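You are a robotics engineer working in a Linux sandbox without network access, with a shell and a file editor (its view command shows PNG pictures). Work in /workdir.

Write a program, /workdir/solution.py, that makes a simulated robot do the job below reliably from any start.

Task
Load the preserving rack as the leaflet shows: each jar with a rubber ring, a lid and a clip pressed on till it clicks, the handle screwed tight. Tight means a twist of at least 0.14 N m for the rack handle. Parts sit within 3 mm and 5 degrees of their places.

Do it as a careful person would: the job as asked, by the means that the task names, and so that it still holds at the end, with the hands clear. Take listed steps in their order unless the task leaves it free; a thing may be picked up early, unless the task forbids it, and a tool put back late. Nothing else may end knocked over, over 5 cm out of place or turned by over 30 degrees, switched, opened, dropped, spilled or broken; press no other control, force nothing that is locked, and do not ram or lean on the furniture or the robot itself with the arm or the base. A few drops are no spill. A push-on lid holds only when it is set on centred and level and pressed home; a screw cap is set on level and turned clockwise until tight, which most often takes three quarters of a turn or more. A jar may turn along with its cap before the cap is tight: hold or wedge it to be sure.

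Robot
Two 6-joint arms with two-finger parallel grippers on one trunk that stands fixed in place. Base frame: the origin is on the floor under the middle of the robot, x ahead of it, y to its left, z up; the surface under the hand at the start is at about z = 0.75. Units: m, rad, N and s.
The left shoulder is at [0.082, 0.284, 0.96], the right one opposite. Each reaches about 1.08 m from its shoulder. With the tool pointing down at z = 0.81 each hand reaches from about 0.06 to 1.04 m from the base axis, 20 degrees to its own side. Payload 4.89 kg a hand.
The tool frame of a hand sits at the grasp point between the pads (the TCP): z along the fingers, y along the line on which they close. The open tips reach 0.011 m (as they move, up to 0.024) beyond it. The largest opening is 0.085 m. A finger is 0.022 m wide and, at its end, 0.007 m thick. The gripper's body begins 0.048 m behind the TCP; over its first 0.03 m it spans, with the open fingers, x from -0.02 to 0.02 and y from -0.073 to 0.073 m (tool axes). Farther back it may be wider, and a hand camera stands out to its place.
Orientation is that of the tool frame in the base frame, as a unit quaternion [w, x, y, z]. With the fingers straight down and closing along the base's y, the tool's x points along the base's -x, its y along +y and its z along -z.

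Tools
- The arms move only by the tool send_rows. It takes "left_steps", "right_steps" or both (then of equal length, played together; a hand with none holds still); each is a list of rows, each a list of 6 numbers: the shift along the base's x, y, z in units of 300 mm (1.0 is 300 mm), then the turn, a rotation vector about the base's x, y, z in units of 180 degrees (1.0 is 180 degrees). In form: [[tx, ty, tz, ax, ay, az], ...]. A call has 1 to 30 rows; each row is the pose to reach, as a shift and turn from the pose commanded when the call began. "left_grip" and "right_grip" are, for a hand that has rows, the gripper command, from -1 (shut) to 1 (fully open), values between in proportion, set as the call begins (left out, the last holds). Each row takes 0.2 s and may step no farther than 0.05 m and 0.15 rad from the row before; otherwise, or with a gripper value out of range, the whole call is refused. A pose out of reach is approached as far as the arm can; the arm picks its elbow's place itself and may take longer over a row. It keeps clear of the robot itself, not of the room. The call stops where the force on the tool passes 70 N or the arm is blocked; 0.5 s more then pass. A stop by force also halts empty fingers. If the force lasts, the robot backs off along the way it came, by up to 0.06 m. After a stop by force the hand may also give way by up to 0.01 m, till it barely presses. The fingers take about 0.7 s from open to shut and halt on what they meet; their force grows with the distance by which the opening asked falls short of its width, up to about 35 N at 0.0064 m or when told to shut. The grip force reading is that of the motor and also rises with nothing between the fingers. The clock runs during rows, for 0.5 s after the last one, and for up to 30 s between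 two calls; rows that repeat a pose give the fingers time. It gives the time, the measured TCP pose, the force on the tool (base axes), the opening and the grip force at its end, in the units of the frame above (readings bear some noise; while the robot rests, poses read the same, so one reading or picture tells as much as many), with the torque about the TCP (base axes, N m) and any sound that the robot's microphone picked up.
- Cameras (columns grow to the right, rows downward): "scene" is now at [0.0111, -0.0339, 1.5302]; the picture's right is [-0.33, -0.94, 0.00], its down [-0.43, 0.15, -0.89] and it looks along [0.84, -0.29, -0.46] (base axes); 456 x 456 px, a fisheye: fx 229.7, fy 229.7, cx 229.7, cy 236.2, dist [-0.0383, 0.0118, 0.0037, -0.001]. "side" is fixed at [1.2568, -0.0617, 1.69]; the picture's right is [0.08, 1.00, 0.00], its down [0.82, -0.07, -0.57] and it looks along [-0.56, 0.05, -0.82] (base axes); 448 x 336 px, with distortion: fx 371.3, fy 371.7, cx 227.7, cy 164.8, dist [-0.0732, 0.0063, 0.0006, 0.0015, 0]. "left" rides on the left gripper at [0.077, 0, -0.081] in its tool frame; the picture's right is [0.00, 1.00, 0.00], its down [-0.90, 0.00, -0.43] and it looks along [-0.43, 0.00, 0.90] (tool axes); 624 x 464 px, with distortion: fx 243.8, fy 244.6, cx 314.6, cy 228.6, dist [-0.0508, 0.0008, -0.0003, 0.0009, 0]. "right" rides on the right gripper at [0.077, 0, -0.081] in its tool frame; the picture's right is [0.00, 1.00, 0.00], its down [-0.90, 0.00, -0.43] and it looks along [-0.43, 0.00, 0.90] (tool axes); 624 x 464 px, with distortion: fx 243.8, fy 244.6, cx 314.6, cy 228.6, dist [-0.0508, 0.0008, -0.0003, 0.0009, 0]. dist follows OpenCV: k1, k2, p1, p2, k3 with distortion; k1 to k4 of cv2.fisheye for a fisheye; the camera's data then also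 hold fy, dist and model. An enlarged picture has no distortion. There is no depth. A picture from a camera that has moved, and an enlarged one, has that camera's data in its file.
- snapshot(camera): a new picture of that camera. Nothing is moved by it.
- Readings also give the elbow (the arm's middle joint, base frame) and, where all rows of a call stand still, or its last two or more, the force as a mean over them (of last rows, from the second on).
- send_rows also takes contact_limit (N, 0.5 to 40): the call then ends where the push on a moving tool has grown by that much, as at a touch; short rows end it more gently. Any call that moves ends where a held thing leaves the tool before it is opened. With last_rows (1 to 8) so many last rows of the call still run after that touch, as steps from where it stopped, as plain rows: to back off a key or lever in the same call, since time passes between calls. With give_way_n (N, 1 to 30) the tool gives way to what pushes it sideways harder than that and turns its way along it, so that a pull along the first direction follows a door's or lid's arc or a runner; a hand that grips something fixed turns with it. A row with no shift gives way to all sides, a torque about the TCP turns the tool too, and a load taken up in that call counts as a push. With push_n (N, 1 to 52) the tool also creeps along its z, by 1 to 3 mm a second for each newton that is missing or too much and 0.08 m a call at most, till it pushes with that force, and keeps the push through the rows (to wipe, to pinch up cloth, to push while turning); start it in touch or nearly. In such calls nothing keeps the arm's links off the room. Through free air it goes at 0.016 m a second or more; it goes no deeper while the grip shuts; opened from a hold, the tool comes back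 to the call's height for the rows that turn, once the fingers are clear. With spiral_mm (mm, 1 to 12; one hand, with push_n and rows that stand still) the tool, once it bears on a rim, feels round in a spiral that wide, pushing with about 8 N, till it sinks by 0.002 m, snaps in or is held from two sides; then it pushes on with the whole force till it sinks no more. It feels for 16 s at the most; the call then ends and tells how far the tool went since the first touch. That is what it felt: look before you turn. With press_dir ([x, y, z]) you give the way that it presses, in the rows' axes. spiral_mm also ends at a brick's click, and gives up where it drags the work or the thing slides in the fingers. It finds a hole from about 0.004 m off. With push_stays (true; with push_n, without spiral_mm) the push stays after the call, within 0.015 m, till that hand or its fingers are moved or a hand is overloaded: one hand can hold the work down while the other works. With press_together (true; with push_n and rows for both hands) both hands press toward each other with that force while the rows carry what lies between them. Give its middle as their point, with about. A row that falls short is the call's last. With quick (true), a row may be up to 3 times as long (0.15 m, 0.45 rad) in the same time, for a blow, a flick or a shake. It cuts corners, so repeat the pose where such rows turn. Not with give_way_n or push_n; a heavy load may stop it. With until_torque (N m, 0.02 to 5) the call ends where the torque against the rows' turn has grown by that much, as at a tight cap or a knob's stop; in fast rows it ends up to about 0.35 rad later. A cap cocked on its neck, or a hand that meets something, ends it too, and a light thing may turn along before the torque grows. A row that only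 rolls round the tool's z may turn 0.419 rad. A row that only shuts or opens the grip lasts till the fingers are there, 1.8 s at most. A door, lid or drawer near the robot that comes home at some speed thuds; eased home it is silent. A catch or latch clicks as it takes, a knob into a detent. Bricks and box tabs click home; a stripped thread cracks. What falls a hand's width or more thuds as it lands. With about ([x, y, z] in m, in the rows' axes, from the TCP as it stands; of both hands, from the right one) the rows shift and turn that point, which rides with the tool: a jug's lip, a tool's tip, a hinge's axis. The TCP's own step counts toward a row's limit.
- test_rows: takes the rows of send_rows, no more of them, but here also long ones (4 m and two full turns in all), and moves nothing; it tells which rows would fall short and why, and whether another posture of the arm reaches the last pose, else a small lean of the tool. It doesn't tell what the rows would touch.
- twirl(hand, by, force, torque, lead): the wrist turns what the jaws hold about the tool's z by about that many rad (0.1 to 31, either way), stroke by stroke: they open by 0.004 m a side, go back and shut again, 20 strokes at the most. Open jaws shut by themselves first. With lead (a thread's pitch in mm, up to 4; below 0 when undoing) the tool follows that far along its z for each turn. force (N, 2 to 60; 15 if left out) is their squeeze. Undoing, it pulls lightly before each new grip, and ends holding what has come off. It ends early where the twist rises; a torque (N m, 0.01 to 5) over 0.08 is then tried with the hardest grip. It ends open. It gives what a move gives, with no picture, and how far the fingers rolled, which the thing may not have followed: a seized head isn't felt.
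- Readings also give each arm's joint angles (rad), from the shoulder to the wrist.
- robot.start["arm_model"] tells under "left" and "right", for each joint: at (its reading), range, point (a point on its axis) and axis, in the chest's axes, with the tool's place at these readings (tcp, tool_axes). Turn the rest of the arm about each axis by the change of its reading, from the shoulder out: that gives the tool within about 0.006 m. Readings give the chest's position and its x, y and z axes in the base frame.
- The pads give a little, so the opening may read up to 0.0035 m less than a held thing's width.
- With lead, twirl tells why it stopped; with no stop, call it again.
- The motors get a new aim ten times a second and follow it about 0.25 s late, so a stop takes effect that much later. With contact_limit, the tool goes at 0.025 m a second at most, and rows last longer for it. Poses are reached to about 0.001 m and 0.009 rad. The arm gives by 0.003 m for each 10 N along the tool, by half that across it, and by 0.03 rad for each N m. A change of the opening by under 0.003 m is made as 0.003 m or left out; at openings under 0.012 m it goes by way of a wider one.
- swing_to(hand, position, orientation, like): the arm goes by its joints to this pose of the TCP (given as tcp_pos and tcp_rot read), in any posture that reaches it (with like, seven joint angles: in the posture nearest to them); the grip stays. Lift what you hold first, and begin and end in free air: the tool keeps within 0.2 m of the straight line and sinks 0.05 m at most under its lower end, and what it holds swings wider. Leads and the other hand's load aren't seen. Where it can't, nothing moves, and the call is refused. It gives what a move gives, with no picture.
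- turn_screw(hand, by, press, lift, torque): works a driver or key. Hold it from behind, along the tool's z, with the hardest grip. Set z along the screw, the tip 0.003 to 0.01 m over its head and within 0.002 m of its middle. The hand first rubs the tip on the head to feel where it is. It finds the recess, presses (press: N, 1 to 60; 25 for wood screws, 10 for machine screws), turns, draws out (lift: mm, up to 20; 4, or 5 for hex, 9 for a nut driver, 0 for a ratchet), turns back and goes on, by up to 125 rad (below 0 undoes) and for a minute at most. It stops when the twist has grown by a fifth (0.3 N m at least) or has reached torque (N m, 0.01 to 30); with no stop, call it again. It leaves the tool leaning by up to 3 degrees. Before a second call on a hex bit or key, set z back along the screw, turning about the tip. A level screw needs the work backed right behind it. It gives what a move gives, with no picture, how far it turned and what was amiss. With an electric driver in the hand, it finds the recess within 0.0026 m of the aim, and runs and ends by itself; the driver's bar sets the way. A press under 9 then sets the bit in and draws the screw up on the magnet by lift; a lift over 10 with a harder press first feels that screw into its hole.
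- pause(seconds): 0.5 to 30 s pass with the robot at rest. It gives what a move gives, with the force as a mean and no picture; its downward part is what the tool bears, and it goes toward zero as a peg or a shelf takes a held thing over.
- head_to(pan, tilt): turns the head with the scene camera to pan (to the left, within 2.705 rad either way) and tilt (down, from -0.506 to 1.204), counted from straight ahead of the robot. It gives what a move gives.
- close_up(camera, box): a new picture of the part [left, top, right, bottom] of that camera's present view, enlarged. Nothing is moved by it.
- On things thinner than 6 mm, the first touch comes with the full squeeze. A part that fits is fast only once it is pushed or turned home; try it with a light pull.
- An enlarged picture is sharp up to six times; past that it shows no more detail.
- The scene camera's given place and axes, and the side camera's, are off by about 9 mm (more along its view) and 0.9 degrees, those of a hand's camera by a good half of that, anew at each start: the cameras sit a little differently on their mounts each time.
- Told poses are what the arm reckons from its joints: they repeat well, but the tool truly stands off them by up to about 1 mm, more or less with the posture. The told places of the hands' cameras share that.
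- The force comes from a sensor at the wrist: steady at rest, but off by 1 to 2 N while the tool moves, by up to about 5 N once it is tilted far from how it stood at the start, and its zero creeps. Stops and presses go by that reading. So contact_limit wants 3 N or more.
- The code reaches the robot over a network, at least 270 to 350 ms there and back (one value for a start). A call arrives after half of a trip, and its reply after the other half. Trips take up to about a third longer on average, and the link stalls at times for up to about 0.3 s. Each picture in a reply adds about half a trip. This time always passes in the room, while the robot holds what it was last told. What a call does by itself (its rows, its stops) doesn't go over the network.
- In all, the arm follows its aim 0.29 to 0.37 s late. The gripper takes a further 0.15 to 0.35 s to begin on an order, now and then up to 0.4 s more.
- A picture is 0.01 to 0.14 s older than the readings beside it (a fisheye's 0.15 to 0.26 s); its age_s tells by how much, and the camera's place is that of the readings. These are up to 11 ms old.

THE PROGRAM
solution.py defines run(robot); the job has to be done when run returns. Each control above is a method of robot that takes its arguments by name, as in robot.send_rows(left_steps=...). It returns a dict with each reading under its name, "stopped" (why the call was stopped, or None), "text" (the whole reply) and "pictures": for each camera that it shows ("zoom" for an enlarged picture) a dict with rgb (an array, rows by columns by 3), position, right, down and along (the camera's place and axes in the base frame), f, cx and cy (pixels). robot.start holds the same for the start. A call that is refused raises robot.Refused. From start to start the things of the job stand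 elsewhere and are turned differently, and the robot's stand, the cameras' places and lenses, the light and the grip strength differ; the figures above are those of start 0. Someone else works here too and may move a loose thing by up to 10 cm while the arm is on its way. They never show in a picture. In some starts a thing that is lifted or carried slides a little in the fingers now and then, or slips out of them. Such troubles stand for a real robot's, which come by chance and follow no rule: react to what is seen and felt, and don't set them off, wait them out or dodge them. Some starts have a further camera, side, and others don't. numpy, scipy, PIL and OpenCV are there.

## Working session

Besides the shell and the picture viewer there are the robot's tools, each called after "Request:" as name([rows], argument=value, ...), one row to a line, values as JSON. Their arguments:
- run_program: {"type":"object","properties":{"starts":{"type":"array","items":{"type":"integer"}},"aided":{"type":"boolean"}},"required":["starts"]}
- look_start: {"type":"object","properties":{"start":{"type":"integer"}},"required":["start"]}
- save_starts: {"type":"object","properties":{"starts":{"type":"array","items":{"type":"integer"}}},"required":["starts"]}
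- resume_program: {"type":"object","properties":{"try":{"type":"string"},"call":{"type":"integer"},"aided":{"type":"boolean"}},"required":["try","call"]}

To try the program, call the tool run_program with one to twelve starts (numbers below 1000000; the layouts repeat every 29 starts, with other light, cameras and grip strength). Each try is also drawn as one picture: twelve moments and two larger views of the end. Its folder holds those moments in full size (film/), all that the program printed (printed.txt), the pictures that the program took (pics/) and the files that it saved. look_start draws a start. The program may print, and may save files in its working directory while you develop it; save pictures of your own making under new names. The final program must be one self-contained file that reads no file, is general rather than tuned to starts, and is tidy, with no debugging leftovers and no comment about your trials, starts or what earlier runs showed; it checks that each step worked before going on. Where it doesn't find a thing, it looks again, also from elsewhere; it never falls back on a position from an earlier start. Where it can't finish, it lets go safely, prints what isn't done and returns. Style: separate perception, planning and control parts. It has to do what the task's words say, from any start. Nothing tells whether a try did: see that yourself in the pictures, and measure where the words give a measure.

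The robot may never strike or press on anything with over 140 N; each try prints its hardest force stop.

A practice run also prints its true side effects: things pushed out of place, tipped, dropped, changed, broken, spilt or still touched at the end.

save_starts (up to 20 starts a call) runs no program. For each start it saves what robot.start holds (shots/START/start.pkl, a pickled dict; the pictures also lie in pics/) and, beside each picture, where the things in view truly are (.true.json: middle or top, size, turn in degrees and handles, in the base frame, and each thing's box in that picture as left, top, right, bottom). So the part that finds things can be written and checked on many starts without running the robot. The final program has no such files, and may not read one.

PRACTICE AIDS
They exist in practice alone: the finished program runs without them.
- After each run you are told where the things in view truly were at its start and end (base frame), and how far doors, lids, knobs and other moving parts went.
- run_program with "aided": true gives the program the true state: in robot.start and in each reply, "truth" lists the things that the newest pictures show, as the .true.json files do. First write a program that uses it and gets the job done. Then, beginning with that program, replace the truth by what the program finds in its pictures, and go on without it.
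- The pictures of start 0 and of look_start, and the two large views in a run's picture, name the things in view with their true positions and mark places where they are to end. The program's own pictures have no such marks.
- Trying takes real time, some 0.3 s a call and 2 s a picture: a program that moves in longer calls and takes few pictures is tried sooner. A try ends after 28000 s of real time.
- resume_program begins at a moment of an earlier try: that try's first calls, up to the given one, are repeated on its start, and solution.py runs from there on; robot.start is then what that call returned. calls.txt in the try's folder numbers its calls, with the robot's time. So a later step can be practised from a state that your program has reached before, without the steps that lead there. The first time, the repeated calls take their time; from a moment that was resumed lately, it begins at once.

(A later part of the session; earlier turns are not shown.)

```bash
cd /workdir/dev; cat src/50_arm.py src/60_job.py
```

```text
# ======================================================================================
# Control
# ======================================================================================
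WIDEST = 0.085
GIVE = 0.3 * MM         # how far the arm gives for each newton along the tool
TOUCH = 4               # N, when feeling for something
BUMP = 7                # N, when nothing should be there


def strides(start, end):
    """How many rows it takes from one pose to the other at full pace."""
    shift, turn = difference(start, end)
    return max(norm(shift) / 0.04, norm(turn) / 0.115)


class Arm:
    """One arm with its gripper, as of its last reply, and what it holds."""

    def __init__(self, robot, side):
        self.robot, self.side, self.reply = robot, side, robot.start
        shoulder = np.add(robot.start["arm_model"][side]["point"][0], robot.start["chest position"])
        self.kinematics = Kinematics(shoulder)
        self.camera = Camera(robot, self)
        self.thing, self.grip = None, None
        self.free_force = self.force    # what the wrist read when it last touched nothing
        self.clicked = False            # whether a click was heard since then

    @property
    def pose(self):
        quaternion = np.roll(self.reply[f"{self.side}_tcp_rot"], -1)
        return frame(self.reply[f"{self.side}_tcp_pos"], Rotation.from_quat(quaternion).as_rotvec())

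    @property
    def angles(self):
        return self.kinematics.angles(self.pose)

    @property
    def opening(self):
        return float(self.reply[f"{self.side}_gripper_width"])

    @property
    def force(self):
        return np.array(self.reply[f"{self.side}_wrist_force"], float)

    def held_points(self):
        """Points on the thing in the hand, in tool axes."""
        if self.thing is None:
            return np.zeros((0, 3))
        return carry(inverse(self.grip.pose), self.thing.kind.points)

    def holds(self, width):
        return abs(self.opening - width) < min(0.4 * width, 6 * MM)

    def is_near(self, pose, distance, turn):
        shift, rotation = difference(self.pose, pose)
        return norm(shift) < distance and norm(rotation) < turn

    def send(self, poses, opening=None, **options):
        """One call with a row for each pose; returns why it was stopped, if it was."""
        here = self.pose
        rows = [np.r_[shift / 0.3, turn / np.pi].tolist()
                for shift, turn in (difference(here, pose) for pose in poses)]
        if opening is not None:
            options[f"{self.side}_grip"] = float(np.clip(2 * opening / WIDEST - 1, -1, 1))
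        try:
            self.reply = self.robot.send_rows(**{f"{self.side}_steps": rows}, **options)
        except self.robot.Refused as refusal:
            raise Setback(f"a move was refused: {refusal}") from refusal
        self.clicked |= any(line.startswith("heard") and ("snap" in line or "click" in line)
                            for line in self.reply["text"].splitlines())
        if self.thing:
            self.thing.pose = self.pose @ inverse(self.grip.pose)
            if opening is None and not self.holds(self.grip.width):
                raise Setback(f"the {self.thing.kind.name} slipped out of the fingers")
        return self.reply["stopped"]

    def follow(self, path, pace=1.0, opening=None, wary=False):
        """Goes along a path through free air and comes to rest at its end.

        A wary hand goes slowly. If it meets something, it backs off and tries once more."""
        path = [self.pose, *path]
        marks = np.r_[0, np.cumsum([strides(*pair) / pace for pair in zip(path, path[1:])])]
        even = np.linspace(0, marks[-1], int(marks[-1]) + 2)
        poses = [between(path[int(share)], path[int(np.ceil(share))], share % 1)
                 for share in np.interp(even, marks, np.arange(len(path)))]
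        done, tries, options = 0, 1 + wary, {"contact_limit": BUMP} if wary else {}
        while done < len(poses) - 1:
            rows = list(itertools.takewhile(lambda pose: self.is_near(pose, 1, 2),
                                            poses[done + 1:done + 29]))
            stopped = self.send(rows + rows[-1:], opening, **options)
            if not stopped and self.is_near(rows[-1], 0.015, 6 * DEG):
                done += len(rows)
                continue
            done = max(np.argmin([strides(self.pose, pose) for pose in poses]) - 1, 0)
            self.send([between(self.pose, poses[done], share / 3) for share in (1, 2, 3, 3)])
            tries -= 1
            if tries == 0:
                raise Setback(f"the {self.side} arm was stopped on its way")
        self.free_force, self.clicked = self.force, False

    def feel_along(self, poses):
        """Goes through these poses till it touches something; tells whether it did.

        The wrist reads less truly when it is tilted."""
        limit = TOUCH + 3 * norm(self.pose[:2, 2])
        return bool(self.send(poses, contact_limit=limit)) or norm(self.force - self.free_force) > limit

    def ease_off(self, away):
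        """Backs off in this direction till the hand barely presses."""
        for _ in range(4):
            push = (self.force - self.free_force) @ away
            if push < 2:
                return
            self.send([shifted(self.pose, away * (push - 1) * GIVE * 0.85)] * 2)

    def set_opening(self, opening):
        for _ in range(3):
            if abs(self.opening - opening) < 1.5 * MM:
                return
            self.send([self.pose], opening)
        if abs(self.opening - opening) > 3.5 * MM:
            raise Setback(f"the {self.side} fingers don't open")

    def take_hold(self, thing, grip):
        """Shuts the fingers on a thing; tells whether it is between them.

        The pads turn a thing that lies askew between them."""
        self.send([self.pose], 0)
        self.send([self.pose] * 2)
        if not self.holds(grip.width):
            return False
        found = inverse(thing.pose) @ self.pose
        found = min(spins(thing.kind, 1) @ found, key=lambda pose: norm(difference(pose, grip.pose)[1]))
        askew = np.cross(found[:3, 1], grip.pose[:3, 1])
        self.thing, self.grip = thing, replace(grip, pose=nudged(found, 0 * Z, askew))
        return True

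    def let_go(self, opening):
        self.thing, self.grip = None, None
        self.set_opening(opening)

    def squeeze(self, grip):
        """Shuts the fingers lightly on what is between them, and opens them again."""
        self.send([self.pose], grip.width - 1 * MM)
        self.send([self.pose] * 2)
        self.set_opening(grip.opening)

    def press(self, force, shifts):
        """Presses down with this force while it goes through these shifts."""
        self.send([shifted(self.pose, shift) for shift in shifts], push_n=force, press_dir=[0, 0, -1])

    def feel_round(self, pitch):
        """Slides the held thing on a rim in a spiral; tells whether it has sunk in."""
        turns = np.sqrt(4 * np.pi * np.arange(np.pi * (4.5 * MM / pitch) ** 2))
        spiral = (pitch * turns / (2 * np.pi) * [np.cos(turns), np.sin(turns), 0 * turns]).T
        rim, count = self.pose[2, 3], round(3 * MM / pitch)
        for done in range(0, len(spiral) - 1, count):
            self.press(3, spiral[done + 1:][:count] - spiral[done])
            sideways = (self.force - self.free_force) * (1, 1, 0)
            if norm(sideways) > TOUCH or rim - self.pose[2, 3] > 1.2 * MM:
                self.ease_off(unit(sideways))
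                self.press(4, np.zeros((8, 3)))
            if sunk := rim - self.pose[2, 3] > 3.5 * MM:
                break
        self.ease_off(Z)
        return sunk

    def press_till_click(self):
        """Presses down harder and harder, then eases off; tells whether a click was heard."""
        for force in (15, 24, 32, 41, 50):
            if not self.clicked:
                self.press(force, np.zeros((7, 3)))
        self.ease_off(Z)
        return self.clicked

    def screw_till_tight(self, torque):
        """Turns what is between the fingers clockwise; tells whether it took this torque."""
        self.thing, self.grip = None, None
        for _ in range(5):
            self.reply = self.robot.twirl(hand=self.side, by=14, force=30, torque=torque, lead=1.25)
            if "torque asked for" in self.reply["text"]:
                return True
            if " nothing" in (self.reply["stopped"] or ""):
                break
        return False

    def unscrew(self, width, torque):
        """Turns what is between the fingers back; tells whether it has come off."""
        for _ in range(4):
            self.reply = self.robot.twirl(hand=self.side, by=-14, force=30, torque=torque, lead=-1.25)
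            if self.holds(width):
                return True
        return False


# ======================================================================================
# The task
# ======================================================================================
PARKING = {"left": pointing((0.42, 0.5, 0.98), -Z, -X),
           "right": pointing((0.42, -0.6, 0.98), -Z, -X)}
# For each look over the bench: the arm, where its camera is, which way it faces, its zone of y.
LOOKOUTS = (("right", (0.72, -0.02, 1.23), -Y, (-0.29, 0.08)),
            ("right", (0.72, -0.34, 1.23), -Y, (-1.0, -0.25)),
            ("left", (0.72, 0.11, 1.23), Y, (0.04, 1.0)))
SIDESTEPS = (0, 0, 0), (-0.11, 0.02, 0), (0.06, -0.02, -0.03)
RING_BITE = 4 * MM      # how far the fingertips go past a ring's underside, if they can
TIGHT = 0.2             # N m, with a margin over what is asked
MOST_SETBACKS = 9       # for one part
MOST_STEPS = 24
MOST_SQUEEZES = 4


class Job:
    """Brings the parts to their places in the leaflet's order."""

    def __init__(self, robot):
        self.arms = {side: Arm(robot, side) for side in PARKING}
        self.busy = self.arms["right"]      # the arm that isn't parked
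        self.scene = Scene()
        self.planner = Planner(self.scene, list(self.arms.values()))
        self.lost = []                      # the things lost from sight since the last search
        self.searches = 0                   # since a search last found all that it was for

    def do(self):
        for arm in self.arms.values():
            self.calibrate(arm)
        for _ in SIDESTEPS:
            with contextlib.suppress(Setback):
                self.search((JAR, HANDLE) if self.scene.things else PARTS)
        while place := self.next_place():
            try:
                self.advance(place)
            except Setback as setback:
                print(f"{place.name}: {setback}")
                place.setbacks += 1
                self.recover()

    def next_place(self):
        """The next empty place. Among its like, one at which a part lies already goes first."""
        places = [place for place in self.scene.places if place.ready
                  and place.steps < MOST_STEPS and place.setbacks < MOST_SETBACKS]
        return max((place for place in places if place.kind is places[0].kind),
                   key=lambda place: bool(self.scene.lying_at(place)), default=None)

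    def advance(self, place):
        """Takes one step toward filling the place."""
        scene, kind = self.scene, place.kind
        place.steps += 1
        self.planner.whim = 0.5 * max(place.setbacks - 1, 0)
        if self.lost or not scene.loose(kind) or scene.misses(kind) and place.steps == 1:
            wanted = [kind] + [thing.kind for thing in self.lost]
            self.search([part for part in PARTS if part in wanted or not scene.things])
            if not scene.loose(kind):
                raise Setback(f"no {kind.name} is in sight")
        elif (lying := scene.lying_at(place)) and place.squeezes < MOST_SQUEEZES:
            self.settle(lying, place)
        else:
            move = self.aim([lying] if lying else scene.loose(kind), place)
            self.take(move)
            self.put(move.arm, move.goal)

    def finish(self):
        for arm in self.arms.values():
            with contextlib.suppress(Setback):
                self.park(arm)
        missing = [place.name for place in self.scene.places if not place.thing]
        print("Not done: " + ", ".join(missing) if missing else "The rack is loaded.")

    # ---- getting about

    def travel(self, arm, pose, opening=None):
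        for path, wary in route(arm, pose, self.scene):
            arm.follow(path, 0.7 if arm.thing else 1.0, opening, wary)

    def park(self, arm):
        if not arm.is_near(PARKING[arm.side], 0.02, np.pi):
            self.travel(arm, PARKING[arm.side])

    def bring(self, arm, pose, opening=None):
        """Takes one hand to a pose, with the other one out of the way."""
        for other in self.arms.values():
            if other is not arm:
                self.park(other)
        self.busy = arm
        if arm.is_near(pose, 0.012, 12 * DEG):
            arm.follow([pose], 0.5, opening)
        else:
            self.travel(arm, pose, opening)

    def feel_way(self, arm, tool, away, slack, beyond):
        """Comes in along a line till it touches or is a little beyond the pose, and eases off.

        A touch that comes too early is tried again. Returns how far short of the pose it ends."""
        short = (arm.pose[:3, 3] - tool[:3, 3]) @ away
        for _ in range(5):
            distances = np.r_[np.arange(short, 9 * MM, -6 * MM)[1:],
                              np.linspace(min(short, 7 * MM), -beyond, 7)]
            if arm.feel_along(line(arm, tool, away, distances)):
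                arm.ease_off(away)
            before, short = short, (arm.pose[:3, 3] - tool[:3, 3]) @ away
            if short < slack or before - short < 2.5 * MM:
                break
        return short

    def back_away(self, arm, away, length):
        arm.follow(line(arm, arm.pose, away, np.linspace(0, length, 9)[1:]), 0.35)

    # ---- looking

    def calibrate(self, arm):
        for turn in (0, 40, -40, 80):
            pose = nudged(PARKING[arm.side], 0 * Z, Z * turn * DEG)
            with contextlib.suppress(Setback):
                self.travel(arm, pose, WIDEST)
                if arm.camera.calibrate():
                    return

    def look_out(self, arm, eye, facing):
        """Takes the hand's camera to this point, with the fingers down."""
        tool = pointing(eye, -Z, -facing) @ frame(-CAMERA_MOUNT[:3, 3])
        self.bring(arm, arm.kinematics.within_reach(tool), None if arm.thing else WIDEST)

    def watch_rack(self, arm):
        """Rises and looks whether the board is still where it was."""
        self.back_away(arm, Z, max(1.0 - arm.pose[2, 3], 0))
        x, y, _ = self.scene.rack.position
        self.look_out(arm, (x - 0.07, y, 1.15), X)
        arm.camera.watch_rack(self.scene)

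    def forget(self, thing):
        self.scene.things.remove(thing)
        self.scene.phantoms.append(thing)
        self.lost.append(thing)

    def search(self, kinds):
        """Looks for missing things: where they were last seen, then all over the bench.

        Each further search is more thorough and made from a little elsewhere."""
        scene, lookouts = self.scene, []
        while self.lost:
            x, y = np.clip(self.lost.pop().position[:2], (0.55, -0.5), (0.95, 0.35))
            lookouts.append(("left" if y > 0 else "right", (x - 0.07, y, 1.15), X, (-1, 1)))
        sidestep = SIDESTEPS[self.searches % len(SIDESTEPS)]
        lookouts += [(side, np.add(eye, sidestep), *rest) for side, eye, *rest in LOOKOUTS]
        thorough, self.searches = bool(scene.things) or self.searches > 0, self.searches + 1
        for side, eye, facing, zone in lookouts:
            if any(map(scene.misses, kinds)):
                self.look_out(self.arms[side], eye, facing)
                self.busy.camera.survey(scene, kinds, zone, thorough)
        if any(map(scene.misses, kinds)):
            scene.phantoms.clear()
        else:
            self.searches = 0

    def aim(self, things, place):
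        """Chooses one of the things, goes to look at it closely and settles how to take it."""
        for looks in range(4):
            move = self.planner.next_move(things, place)
            if move is None:
                for thing in things:
                    self.forget(thing)
                raise Setback(f"the fingers can't get at a {place.kind.name}")
            if looks == 3 or looks and move.arm.is_near(self.standoff(move), 0.02, 25 * DEG):
                return move
            self.planner.misses.append(move)
            self.bring(move.arm, self.standoff(move), max(move.grip.opening, 0.07))
            self.planner.misses.pop()
            if not move.arm.camera.find_again(move.thing, self.scene):
                self.forget(move.thing)
                raise Setback(f"the {place.kind.name} is no longer where it was")
            things = [move.thing]

    # ---- handling

    @staticmethod
    def standoff(move):
        return line(move.arm, move.tool, -move.tool[:3, 2], [STANDOFF])[0]

    def come_in(self, move, beyond=0.0):
        """Brings the open fingers round the thing; returns how far short of the pose they are."""
        arm, kind, away = move.arm, move.thing.kind, -move.tool[:3, 2]
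        self.bring(arm, self.standoff(move), move.grip.opening)
        arm.set_opening(move.grip.opening)
        short = self.feel_way(arm, move.tool, away, 4 * MM, beyond)
        if short > 4 * MM:
            self.back_away(arm, away, STANDOFF - short)
            raise Setback(f"the fingers met something on the way to the {kind.name}")
        return short

    def reach_round_wall(self, move):
        """Gets the fingertips as far down a ring's thin wall as they go.

        Where they meet a rail, they draw the ring off it a little and go down beside it."""
        arm, ring, away = move.arm, move.thing, -move.tool[:3, 2]
        if self.come_in(move, RING_BITE) < -RING_BITE / 2:
            return
        if self.scene.bench.stands.distance(ring.position) < 4 * MM and ring.tilt < 5 * DEG:
            outward = 7 * MM * unit((move.tool[:3, 3] - ring.position) * (1, 1, 0))
            arm.send([shifted(arm.pose, outward * share) for share in (0.3, 0.7, 1, 1)])
            ring.pose = shifted(ring.pose, outward)
            if self.feel_way(arm, shifted(move.tool, outward), away, 4 * MM, RING_BITE) < -RING_BITE / 2:
                return
        arm.press(TOUCH, np.zeros((4, 3)))

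    def take(self, move):
        arm, thing, grip = move.arm, move.thing, move.grip
        self.planner.misses.append(move)
        if thing.kind is RING and grip.width < 10 * MM:
            self.reach_round_wall(move)
        else:
            self.come_in(move)
        free = True
        if thing.kind is HANDLE and grip.firm and self.scene.bench.outside_rack(thing.position) < -0.09:
            free = arm.unscrew(grip.width, 2 * TIGHT)
            thing.pose = arm.pose @ inverse(grip.pose)
        if not (free and arm.take_hold(thing, grip)):
            arm.let_go(max(grip.opening, min(arm.opening + 8 * MM, WIDEST)))
            self.back_away(arm, -move.tool[:3, 2], STANDOFF)
            raise Setback(f"the fingers did not get hold of the {thing.kind.name}")
        self.back_away(arm, Z, 15 * MM)
        self.planner.misses.clear()

    def line_up(self, arm, goal):
        """Carries the held thing over its goal, measures both, and returns the pose to go to."""
        for looks in range(5):
            found = self.planner.putting(arm, arm.thing, arm.grip, goal)
            if found is None:
                raise Setback(f"the {arm.thing.kind.name} can't be put there as it is held")
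            hover = line(arm, found[1], Z, [HOVER[arm.thing.kind]])[0]
            settled = looks == 4 or looks and arm.is_near(hover, 6 * MM, 7 * DEG)
            self.bring(arm, hover)
            if settled:
                return found[1]
            if arm.camera.find_held(arm.thing):
                arm.grip = replace(arm.grip, pose=inverse(arm.thing.pose) @ arm.pose)
            if goal.place:
                if not arm.camera.find_landmark(goal.place, self.scene) and looks == 0:
                    self.watch_rack(arm)
                goal = self.planner.goal_at(goal.place)

    def lower_aside(self, arm, goal):
        tool = self.line_up(arm, goal)
        if self.feel_way(arm, tool, Z, 5 * MM, 12 * MM) > 15 * MM:
            self.planner.blocked += cylinder(0.03, -0.1, 0).at(frame(arm.thing.position))
            self.back_away(arm, Z, 0.03)
            raise Setback(f"something is in the way where the {arm.thing.kind.name} was to go")

    def lower_home(self, arm, goal):
        """Sets the held part down in its place, lightly."""
        kind, slack = arm.thing.kind, SLACK[arm.thing.kind]
        for _ in range(3):
            tool = self.line_up(arm, goal)
            short = self.feel_way(arm, tool, Z, slack, 7 * MM)
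            on_rim = kind in SPIRAL and slack < short < ENTRY[kind] + 3 * MM
            if on_rim and arm.feel_round(SPIRAL[kind]):
                if kind is not HANDLE:      # whose top belongs over the stud wherever its foot was
                    tool = shifted(tool, (arm.pose[:3, 3] - tool[:3, 3]) * (1, 1, 0))
                short = self.feel_way(arm, tool, Z, slack, 7 * MM)
            if -5 * MM < short < slack:
                return
            self.back_away(arm, Z, HOVER[kind] - (arm.pose[2, 3] - tool[2, 3]))
            if short < 0:
                raise Setback(f"there is nothing under the {kind.name}")
        raise Setback(f"the {kind.name} does not go down")

    def put(self, arm, goal):
        thing, opening, place, tight = arm.thing, arm.grip.opening, goal.place, True
        if place:
            self.lower_home(arm, goal)
        else:
            self.lower_aside(arm, goal)
        if place and place.kind is CLIP:
            if not arm.press_till_click():
                self.back_away(arm, Z, HOVER[CLIP])
                raise Setback("it did not click")
            place.thing = thing
        elif place and place.kind is HANDLE:
            tight = arm.screw_till_tight(TIGHT)
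        arm.let_go(opening)
        self.back_away(arm, -arm.pose[:3, 2], STANDOFF)
        if not tight:
            raise Setback("it did not get tight")
        if place and place.kind is not CLIP:
            self.check(arm, thing, place)

    def settle(self, thing, place):
        """Centres a part that has come to lie at its place, if it needs that, and checks it."""
        place.squeezes += 1
        move = self.planner.squaring(thing, place)
        if move is None:
            raise Setback(f"the fingers can't get round the {thing.kind.name}")
        if self.scene.sits_well(thing, place):
            self.bring(move.arm, self.standoff(move), WIDEST)
        else:
            self.come_in(move)
            move.arm.squeeze(move.grip)
            self.back_away(move.arm, -move.tool[:3, 2], STANDOFF)
        self.check(move.arm, thing, place)

    def check(self, arm, thing, place):
        """Looks at a part that was put in its place, and counts it in only if it sits well."""
        arm.set_opening(WIDEST)
        place.thing, found = None, arm.camera.find_seated(place, self.scene)
        if found is None:
            self.forget(thing)
            raise Setback("it is not to be seen in its place")
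        thing.pose, thing.score = found.pose, found.score
        if not self.scene.sits_well(thing, place):
            raise Setback("it does not sit well")
        thing.pose = shifted(self.scene.seat(place), self.scene.off_seat(thing, place) * (1, 1, 0))
        place.thing, place.checked_from = thing, (arm, arm.pose)

    # ---- after a setback

    def recover(self):
        """Makes sure of the rack and of what is in it, and leaves the hand empty."""
        arm, bench = self.busy, self.scene.bench
        if bench is None:
            return
        at_rack = arm.thing and bench.outside_rack(arm.thing.position) < 0.04
        for step in (self.watch_rack, self.put_aside, self.put_aside, self.put_aside):
            if arm.thing and not arm.holds(arm.grip.width):
                self.give_up(arm)
            with contextlib.suppress(Setback):
                step(arm)
        if arm.thing:
            self.give_up(arm)
        if at_rack:
            self.review()

    def put_aside(self, arm):
        if arm.thing:
            self.put(arm, self.planner.goal_aside(arm.thing))

    def give_up(self, arm):
        """Opens the hand, and takes note that its thing will have to be looked for."""
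        self.forget(arm.thing)
        with contextlib.suppress(Setback):
            arm.let_go(arm.grip.opening)

    def review(self):
        """Checks again the parts in the rack that may have been knocked out of place."""
        for place in self.scene.uncovered():
            if place.checked_from and place.kind is not JAR:
                arm, pose = place.checked_from
                try:
                    self.bring(arm, arm.kinematics.within_reach(pose), WIDEST)
                    self.check(arm, place.thing, place)
                except Setback as setback:
                    print(f"{place.name}: {setback}")


def run(robot):
    job = Job(robot)
    job.do()
    job.finish()
```

```bash
cd /workdir/dev; rm -rf /workdir/runs/*/pics; cat src/10_geometry.py src/40_kinematics.py src/46_routes.py
```

```text
"""Loads the preserving rack: four jars, each with ring, lid and clip, then the handle.

Parts of this file: geometry, perception, planning, control and the task itself.
Units are metres, radians and newtons; a pose is a 4 x 4 matrix in the base frame.
"""
import contextlib
import copy
import functools
import itertools
from dataclasses import dataclass, field, replace

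import cv2
import numpy as np
from scipy.sparse.csgraph import dijkstra
from scipy.spatial import KDTree
from scipy.spatial.transform import Rotation

# ======================================================================================
# Geometry
# ======================================================================================
MM = 1e-3
DEG = np.pi / 180
X, Y, Z = np.eye(3)


def frame(position=(0, 0, 0), turn=(0, 0, 0)):
    """The pose with this position and rotation vector."""
    pose = np.eye(4)
    pose[:3, :3] = cv2.Rodrigues(np.asarray(turn, float))[0]
    pose[:3, 3] = position
    return pose


def turned(turn):
    return frame(turn=turn)


def shifted(pose, shift):
    pose = pose.copy()
    pose[..., :3, 3] += shift
    return pose


def inverse(pose):
    return np.linalg.inv(pose)


def carry(pose, points):
    """Points given in the pose's own axes, in the base frame (for one pose or many)."""
    return points @ np.swapaxes(pose[..., :3, :3], -1, -2) + pose[..., None, :3, 3]


def difference(start, end):
    """Shift and rotation vector, in base axes, that lead from one pose to the other."""
    turn = Rotation.from_matrix(end[:3, :3] @ start[:3, :3].T).as_rotvec()
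    return end[:3, 3] - start[:3, 3], turn


def nudged(pose, shift, turn):
    """The pose shifted, and turned about its own origin, in base axes."""
    result = shifted(pose, shift)
    result[:3, :3] = turned(turn)[:3, :3] @ pose[:3, :3]
    return result


def between(start, end, share):
    shift, turn = difference(start, end)
    return nudged(start, share * shift, share * turn)


def norm(vectors):
    return np.linalg.norm(vectors, axis=-1)


def unit(vectors):
    return vectors / (norm(vectors)[..., None] + 1e-12)


def dot(a, b):
    return np.sum(a * b, axis=-1)


def angle(a, b):
    return np.arccos(np.clip(dot(unit(a), unit(b)), -1, 1))


def grid(*axes):
    return np.stack(np.meshgrid(*axes, indexing="ij"), -1).reshape(-1, len(axes))


def pointing(position, z_axis, x_hint):
    """The pose with this z axis whose x axis comes nearest to the hint."""
    z = unit(np.asarray(z_axis, float))
    y = unit(np.cross(z, x_hint))
    pose = frame(position)
    pose[:3, :3] = np.column_stack([np.cross(y, z), y, z])
    return pose


# ======================================================================================
# Planning
# ======================================================================================
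LEAST_BEND = 0.2        # of the elbow
MOST_SPIN = 2.9         # of the last joint
LINK_RADIUS = 0.055


class Setback(Exception):
    """A step did not go as planned; it may be tried again."""


class Kinematics:
    """One arm. Its angles are heading, shoulder, elbow, wrist dip, wrist swing and spin."""

    UPPER, FORE, WRIST, TOOL, OFFSET = 0.425, 0.3922, 0.0997, 0.2420, 0.1333

    def __init__(self, shoulder):
        self.base = np.asarray(shoulder, float)
        self.offset = -np.sign(self.base[1]) * self.OFFSET

    @staticmethod
    def _plane(heading):
        c, s, zero = np.cos(heading), np.sin(heading), 0 * heading
        return np.stack([c, s, zero], -1), np.stack([-s, c, zero], -1)

    def angles(self, poses):
        """The angles for one tool pose or many; the elbow's is NaN out of reach."""
        x, z = poses[..., :3, 0], poses[..., :3, 2]
        wrist = poses[..., :3, 3] - self.TOOL * z - self.base
        with np.errstate(invalid="ignore"):
            heading = (np.arctan2(wrist[..., 1], wrist[..., 0])
                       - np.arcsin(self.offset / norm(wrist[..., :2])))
            out, side = self._plane(heading)
            link = unit(np.cross(z, side))
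            end = wrist - self.WRIST * link
            reach, height = dot(end, out), end[..., 2]
            elbow = np.arccos((reach ** 2 + height ** 2 - self.UPPER ** 2 - self.FORE ** 2)
                              / (2 * self.UPPER * self.FORE))
        shoulder = np.arctan2(reach, height) - np.arctan2(
            self.FORE * np.sin(elbow), self.UPPER + self.FORE * np.cos(elbow))
        dip = np.arctan2(-link[..., 2], dot(link, out))
        swing = np.arcsin(np.clip(dot(z, side), -1, 1))
        spin = np.arctan2(dot(np.cross(x, link), z), -dot(link, x))
        return np.stack([heading, shoulder, elbow, dip, swing, spin], -1)

    def chain(self, angles):
        """The tool pose for these angles, and points along the arm from the elbow on."""
        heading, shoulder, elbow, dip, swing, spin = np.moveaxis(angles, -1, 0)[..., None]
        out, side = self._plane(heading[..., 0])
        knee = self.base + self.UPPER * (np.sin(shoulder) * out + np.cos(shoulder) * Z)
        end = knee + self.FORE * (np.sin(shoulder + elbow) * out + np.cos(shoulder + elbow) * Z)
        link = np.cos(dip) * out - np.sin(dip) * Z
        wrist = end + self.offset * side + self.WRIST * link
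        z = np.cos(swing) * np.cross(side, link) + np.sin(swing) * side
        x = -np.cos(spin) * link + np.sin(spin) * np.cross(link, z)
        poses = np.zeros(angles.shape[:-1] + (4, 4))
        poses[..., :3, :] = np.stack([x, np.cross(z, x), z, wrist + self.TOOL * z], -1)
        poses[..., 3, 3] = 1
        joints = np.stack([knee, end, end + self.offset * side, wrist], -2)
        shares = np.linspace(0, 1, 7)[:, None, None]
        links = joints[..., None, 1:, :] - shares * np.diff(joints, axis=-2)[..., None, :, :]
        return poses, links.reshape(angles.shape[:-1] + (-1, 3))

    def within_reach(self, pose, lever=0.0):
        """The pose, leant toward the shoulder as far as it takes to reach it.

        It leans about the point that lies `lever` beyond the TCP."""
        if self.angles(pose)[2] >= LEAST_BEND:
            return pose
        pivot = pose @ frame(lever * Z)
        leans = np.arange(0, 45, 0.2)[:, None] * DEG * unit(np.cross(pivot[:3, 3] - self.base, Z))
        poses = np.tile(pivot, (len(leans), 1, 1))
        poses[:, :3, :3] = Rotation.from_rotvec(leans).as_matrix() @ pivot[:3, :3]
        poses = poses @ frame(-lever * Z)
        reached = self.angles(poses)[:, 2] >= LEAST_BEND
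        if not reached.any():
            raise Setback("the place is out of reach")
        return poses[reached.argmax()]


CLEARANCE = 12 * MM     # between what the hand carries and what it passes over
TALLEST = 0.14          # of the things on the bench


class Relief:
    """How high things reach, on a grid seen from above; each is made wider by a margin."""

    CELL = 5 * MM
    CORNER, SHAPE = np.array([0.1, -0.9]), np.array([240, 360])

    def __init__(self, bench, points, margin, headroom):
        heights = np.zeros(self.SHAPE, np.float32)
        np.maximum.at(heights, self.cells(points), points[:, 2])
        width = 2 * round(margin / self.CELL) + 1
        self.heights = cv2.dilate(heights, cv2.getStructuringElement(cv2.MORPH_ELLIPSE, (width,) * 2))
        self.bench, self.headroom = bench, headroom

    def cells(self, points):
        index = np.rint((points[..., :2] - self.CORNER) / self.CELL).astype(int)
        return tuple(np.moveaxis(np.clip(index, 0, self.SHAPE - 1), -1, 0))

    def height(self, points):
        return np.maximum(self.heights[self.cells(points)], self.bench.level(points) + self.headroom)

    def lift(self, poses, body):
        """How far each tool pose has to be raised for these points on the hand to be clear."""
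        points = carry(np.array(poses), body)
        return (self.height(points) - points[..., 2]).max(-1)


def reached(arm, poses):
    """The poses, with the hand leant where they would be out of its reach."""
    lever = arm.held_points()[:, 2].max(initial=0)
    return [arm.kinematics.within_reach(pose, lever) for pose in poses]


def line(arm, pose, direction, distances):
    return reached(arm, [shifted(pose, direction * distance) for distance in distances])


def lengths(points):
    """How far each point is from the first one, along the chain of them."""
    return np.r_[0, np.cumsum(norm(np.diff(points, axis=0)))]


def detour(arm, poses, relief):
    """The poses, swung onto the way on which the held thing is lowest and least over the rack."""
    bench, base = relief.bench, arm.kinematics.base * (1, 1, 0)
    spots = grid(np.arange(0.4, 1.06, 0.02), np.arange(-0.7, 0.55, 0.02), [0])
    tolls = (1 + (relief.height(spots) - bench.table_top) / 0.03
             + 8 * (bench.outside_rack(spots) < 0.02)
             + 20 * (norm(spots - base) > 0.95) + 20 * (spots[:, 0] < 0.45))
    held = (poses @ inverse(arm.grip.pose))[:, :3, 3] * (1, 1, 0)
    tree = KDTree(spots)
    first, last = tree.query(held[[0, -1]])[1]
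    steps = tree.sparse_distance_matrix(tree, 0.046, output_type="coo_matrix").multiply(tolls)
    onward, chain = dijkstra(steps, indices=last, return_predecessors=True)[1], [first]
    while chain[-1] != last:
        chain.append(onward[chain[-1]])
    way = np.array([held[0], *spots[chain[1:-1]], held[-1]])
    way[1:-1] = (way[:-2] + 2 * way[1:-1] + way[2:]) / 4
    even = np.linspace(0, lengths(way)[-1], len(poses))
    way = np.column_stack([np.interp(even, lengths(way), values) for values in way.T])
    result = []
    for pose, old, new in zip(poses, held, way):
        swing = Z * np.arcsin(np.cross(unit(old - base), unit(new - base))[2])
        result.append(frame(new, swing) @ shifted(pose, -old))
    return np.array(result)


def route(arm, target, scene):
    """The way to a pose, in legs: each is its poses, and whether the hand has to be wary there.

    An empty hand goes over everything. A held thing is carried low, and warily wherever it
    would meet something that had been moved a little."""
    ends = reached(arm, [arm.pose, target])
    poses = arm.kinematics.chain(np.linspace(*arm.kinematics.angles(np.array(ends)), 80))[0]
    bench = scene.bench
    if bench is None:
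        return [(list(poses), False)]
    body = np.r_[gripper_solids(arm.opening).surface(12 * MM), WRIST_AND_CAMERA.surface(20 * MM),
                 arm.held_points()[::3]]
    movable = (scene.solids([arm.thing]) + bench.stands).surface(5 * MM)
    everything = np.r_[movable, bench.backdrop.grown(-6 * MM).surface(15 * MM)]
    relief = Relief(bench, everything, 15 * MM, 8 * MM if arm.thing else TALLEST)
    if arm.thing:
        poses = detour(arm, poses, Relief(bench, everything, 45 * MM, 0))
    heights, way, across = poses[:, 2, 3], lengths(poses[:, :2, 3]), poses
    for _ in range(2):
        needed = np.array(across)[:, 2, 3] + relief.lift(across, body) + CLEARANCE
        if arm.thing:
            needed[[0, -1]] = np.maximum(needed, heights)[[0, -1]]
            lifts = (needed - 1.5 * np.maximum(np.abs(way - way[:, None]) - 0.02, 0)).max(1) - heights
        else:
            lifts = np.maximum(needed.max() - heights, 0)
        across = reached(arm, shifted(poses, lifts[:, None] * Z))
    path = [*line(arm, ends[0], Z, np.linspace(0, lifts[0], 8)), *across,
            *line(arm, ends[1], Z, np.linspace(lifts[-1], 0, 8))]
    wary = Relief(bench, movable, 0.11, 0).lift(path, body) > 0
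    cuts = np.flatnonzero(np.diff(wary)) + 1
    return [(path[start:end], wary[start]) for start, end in zip([0, *cuts], [*cuts, None])]
```

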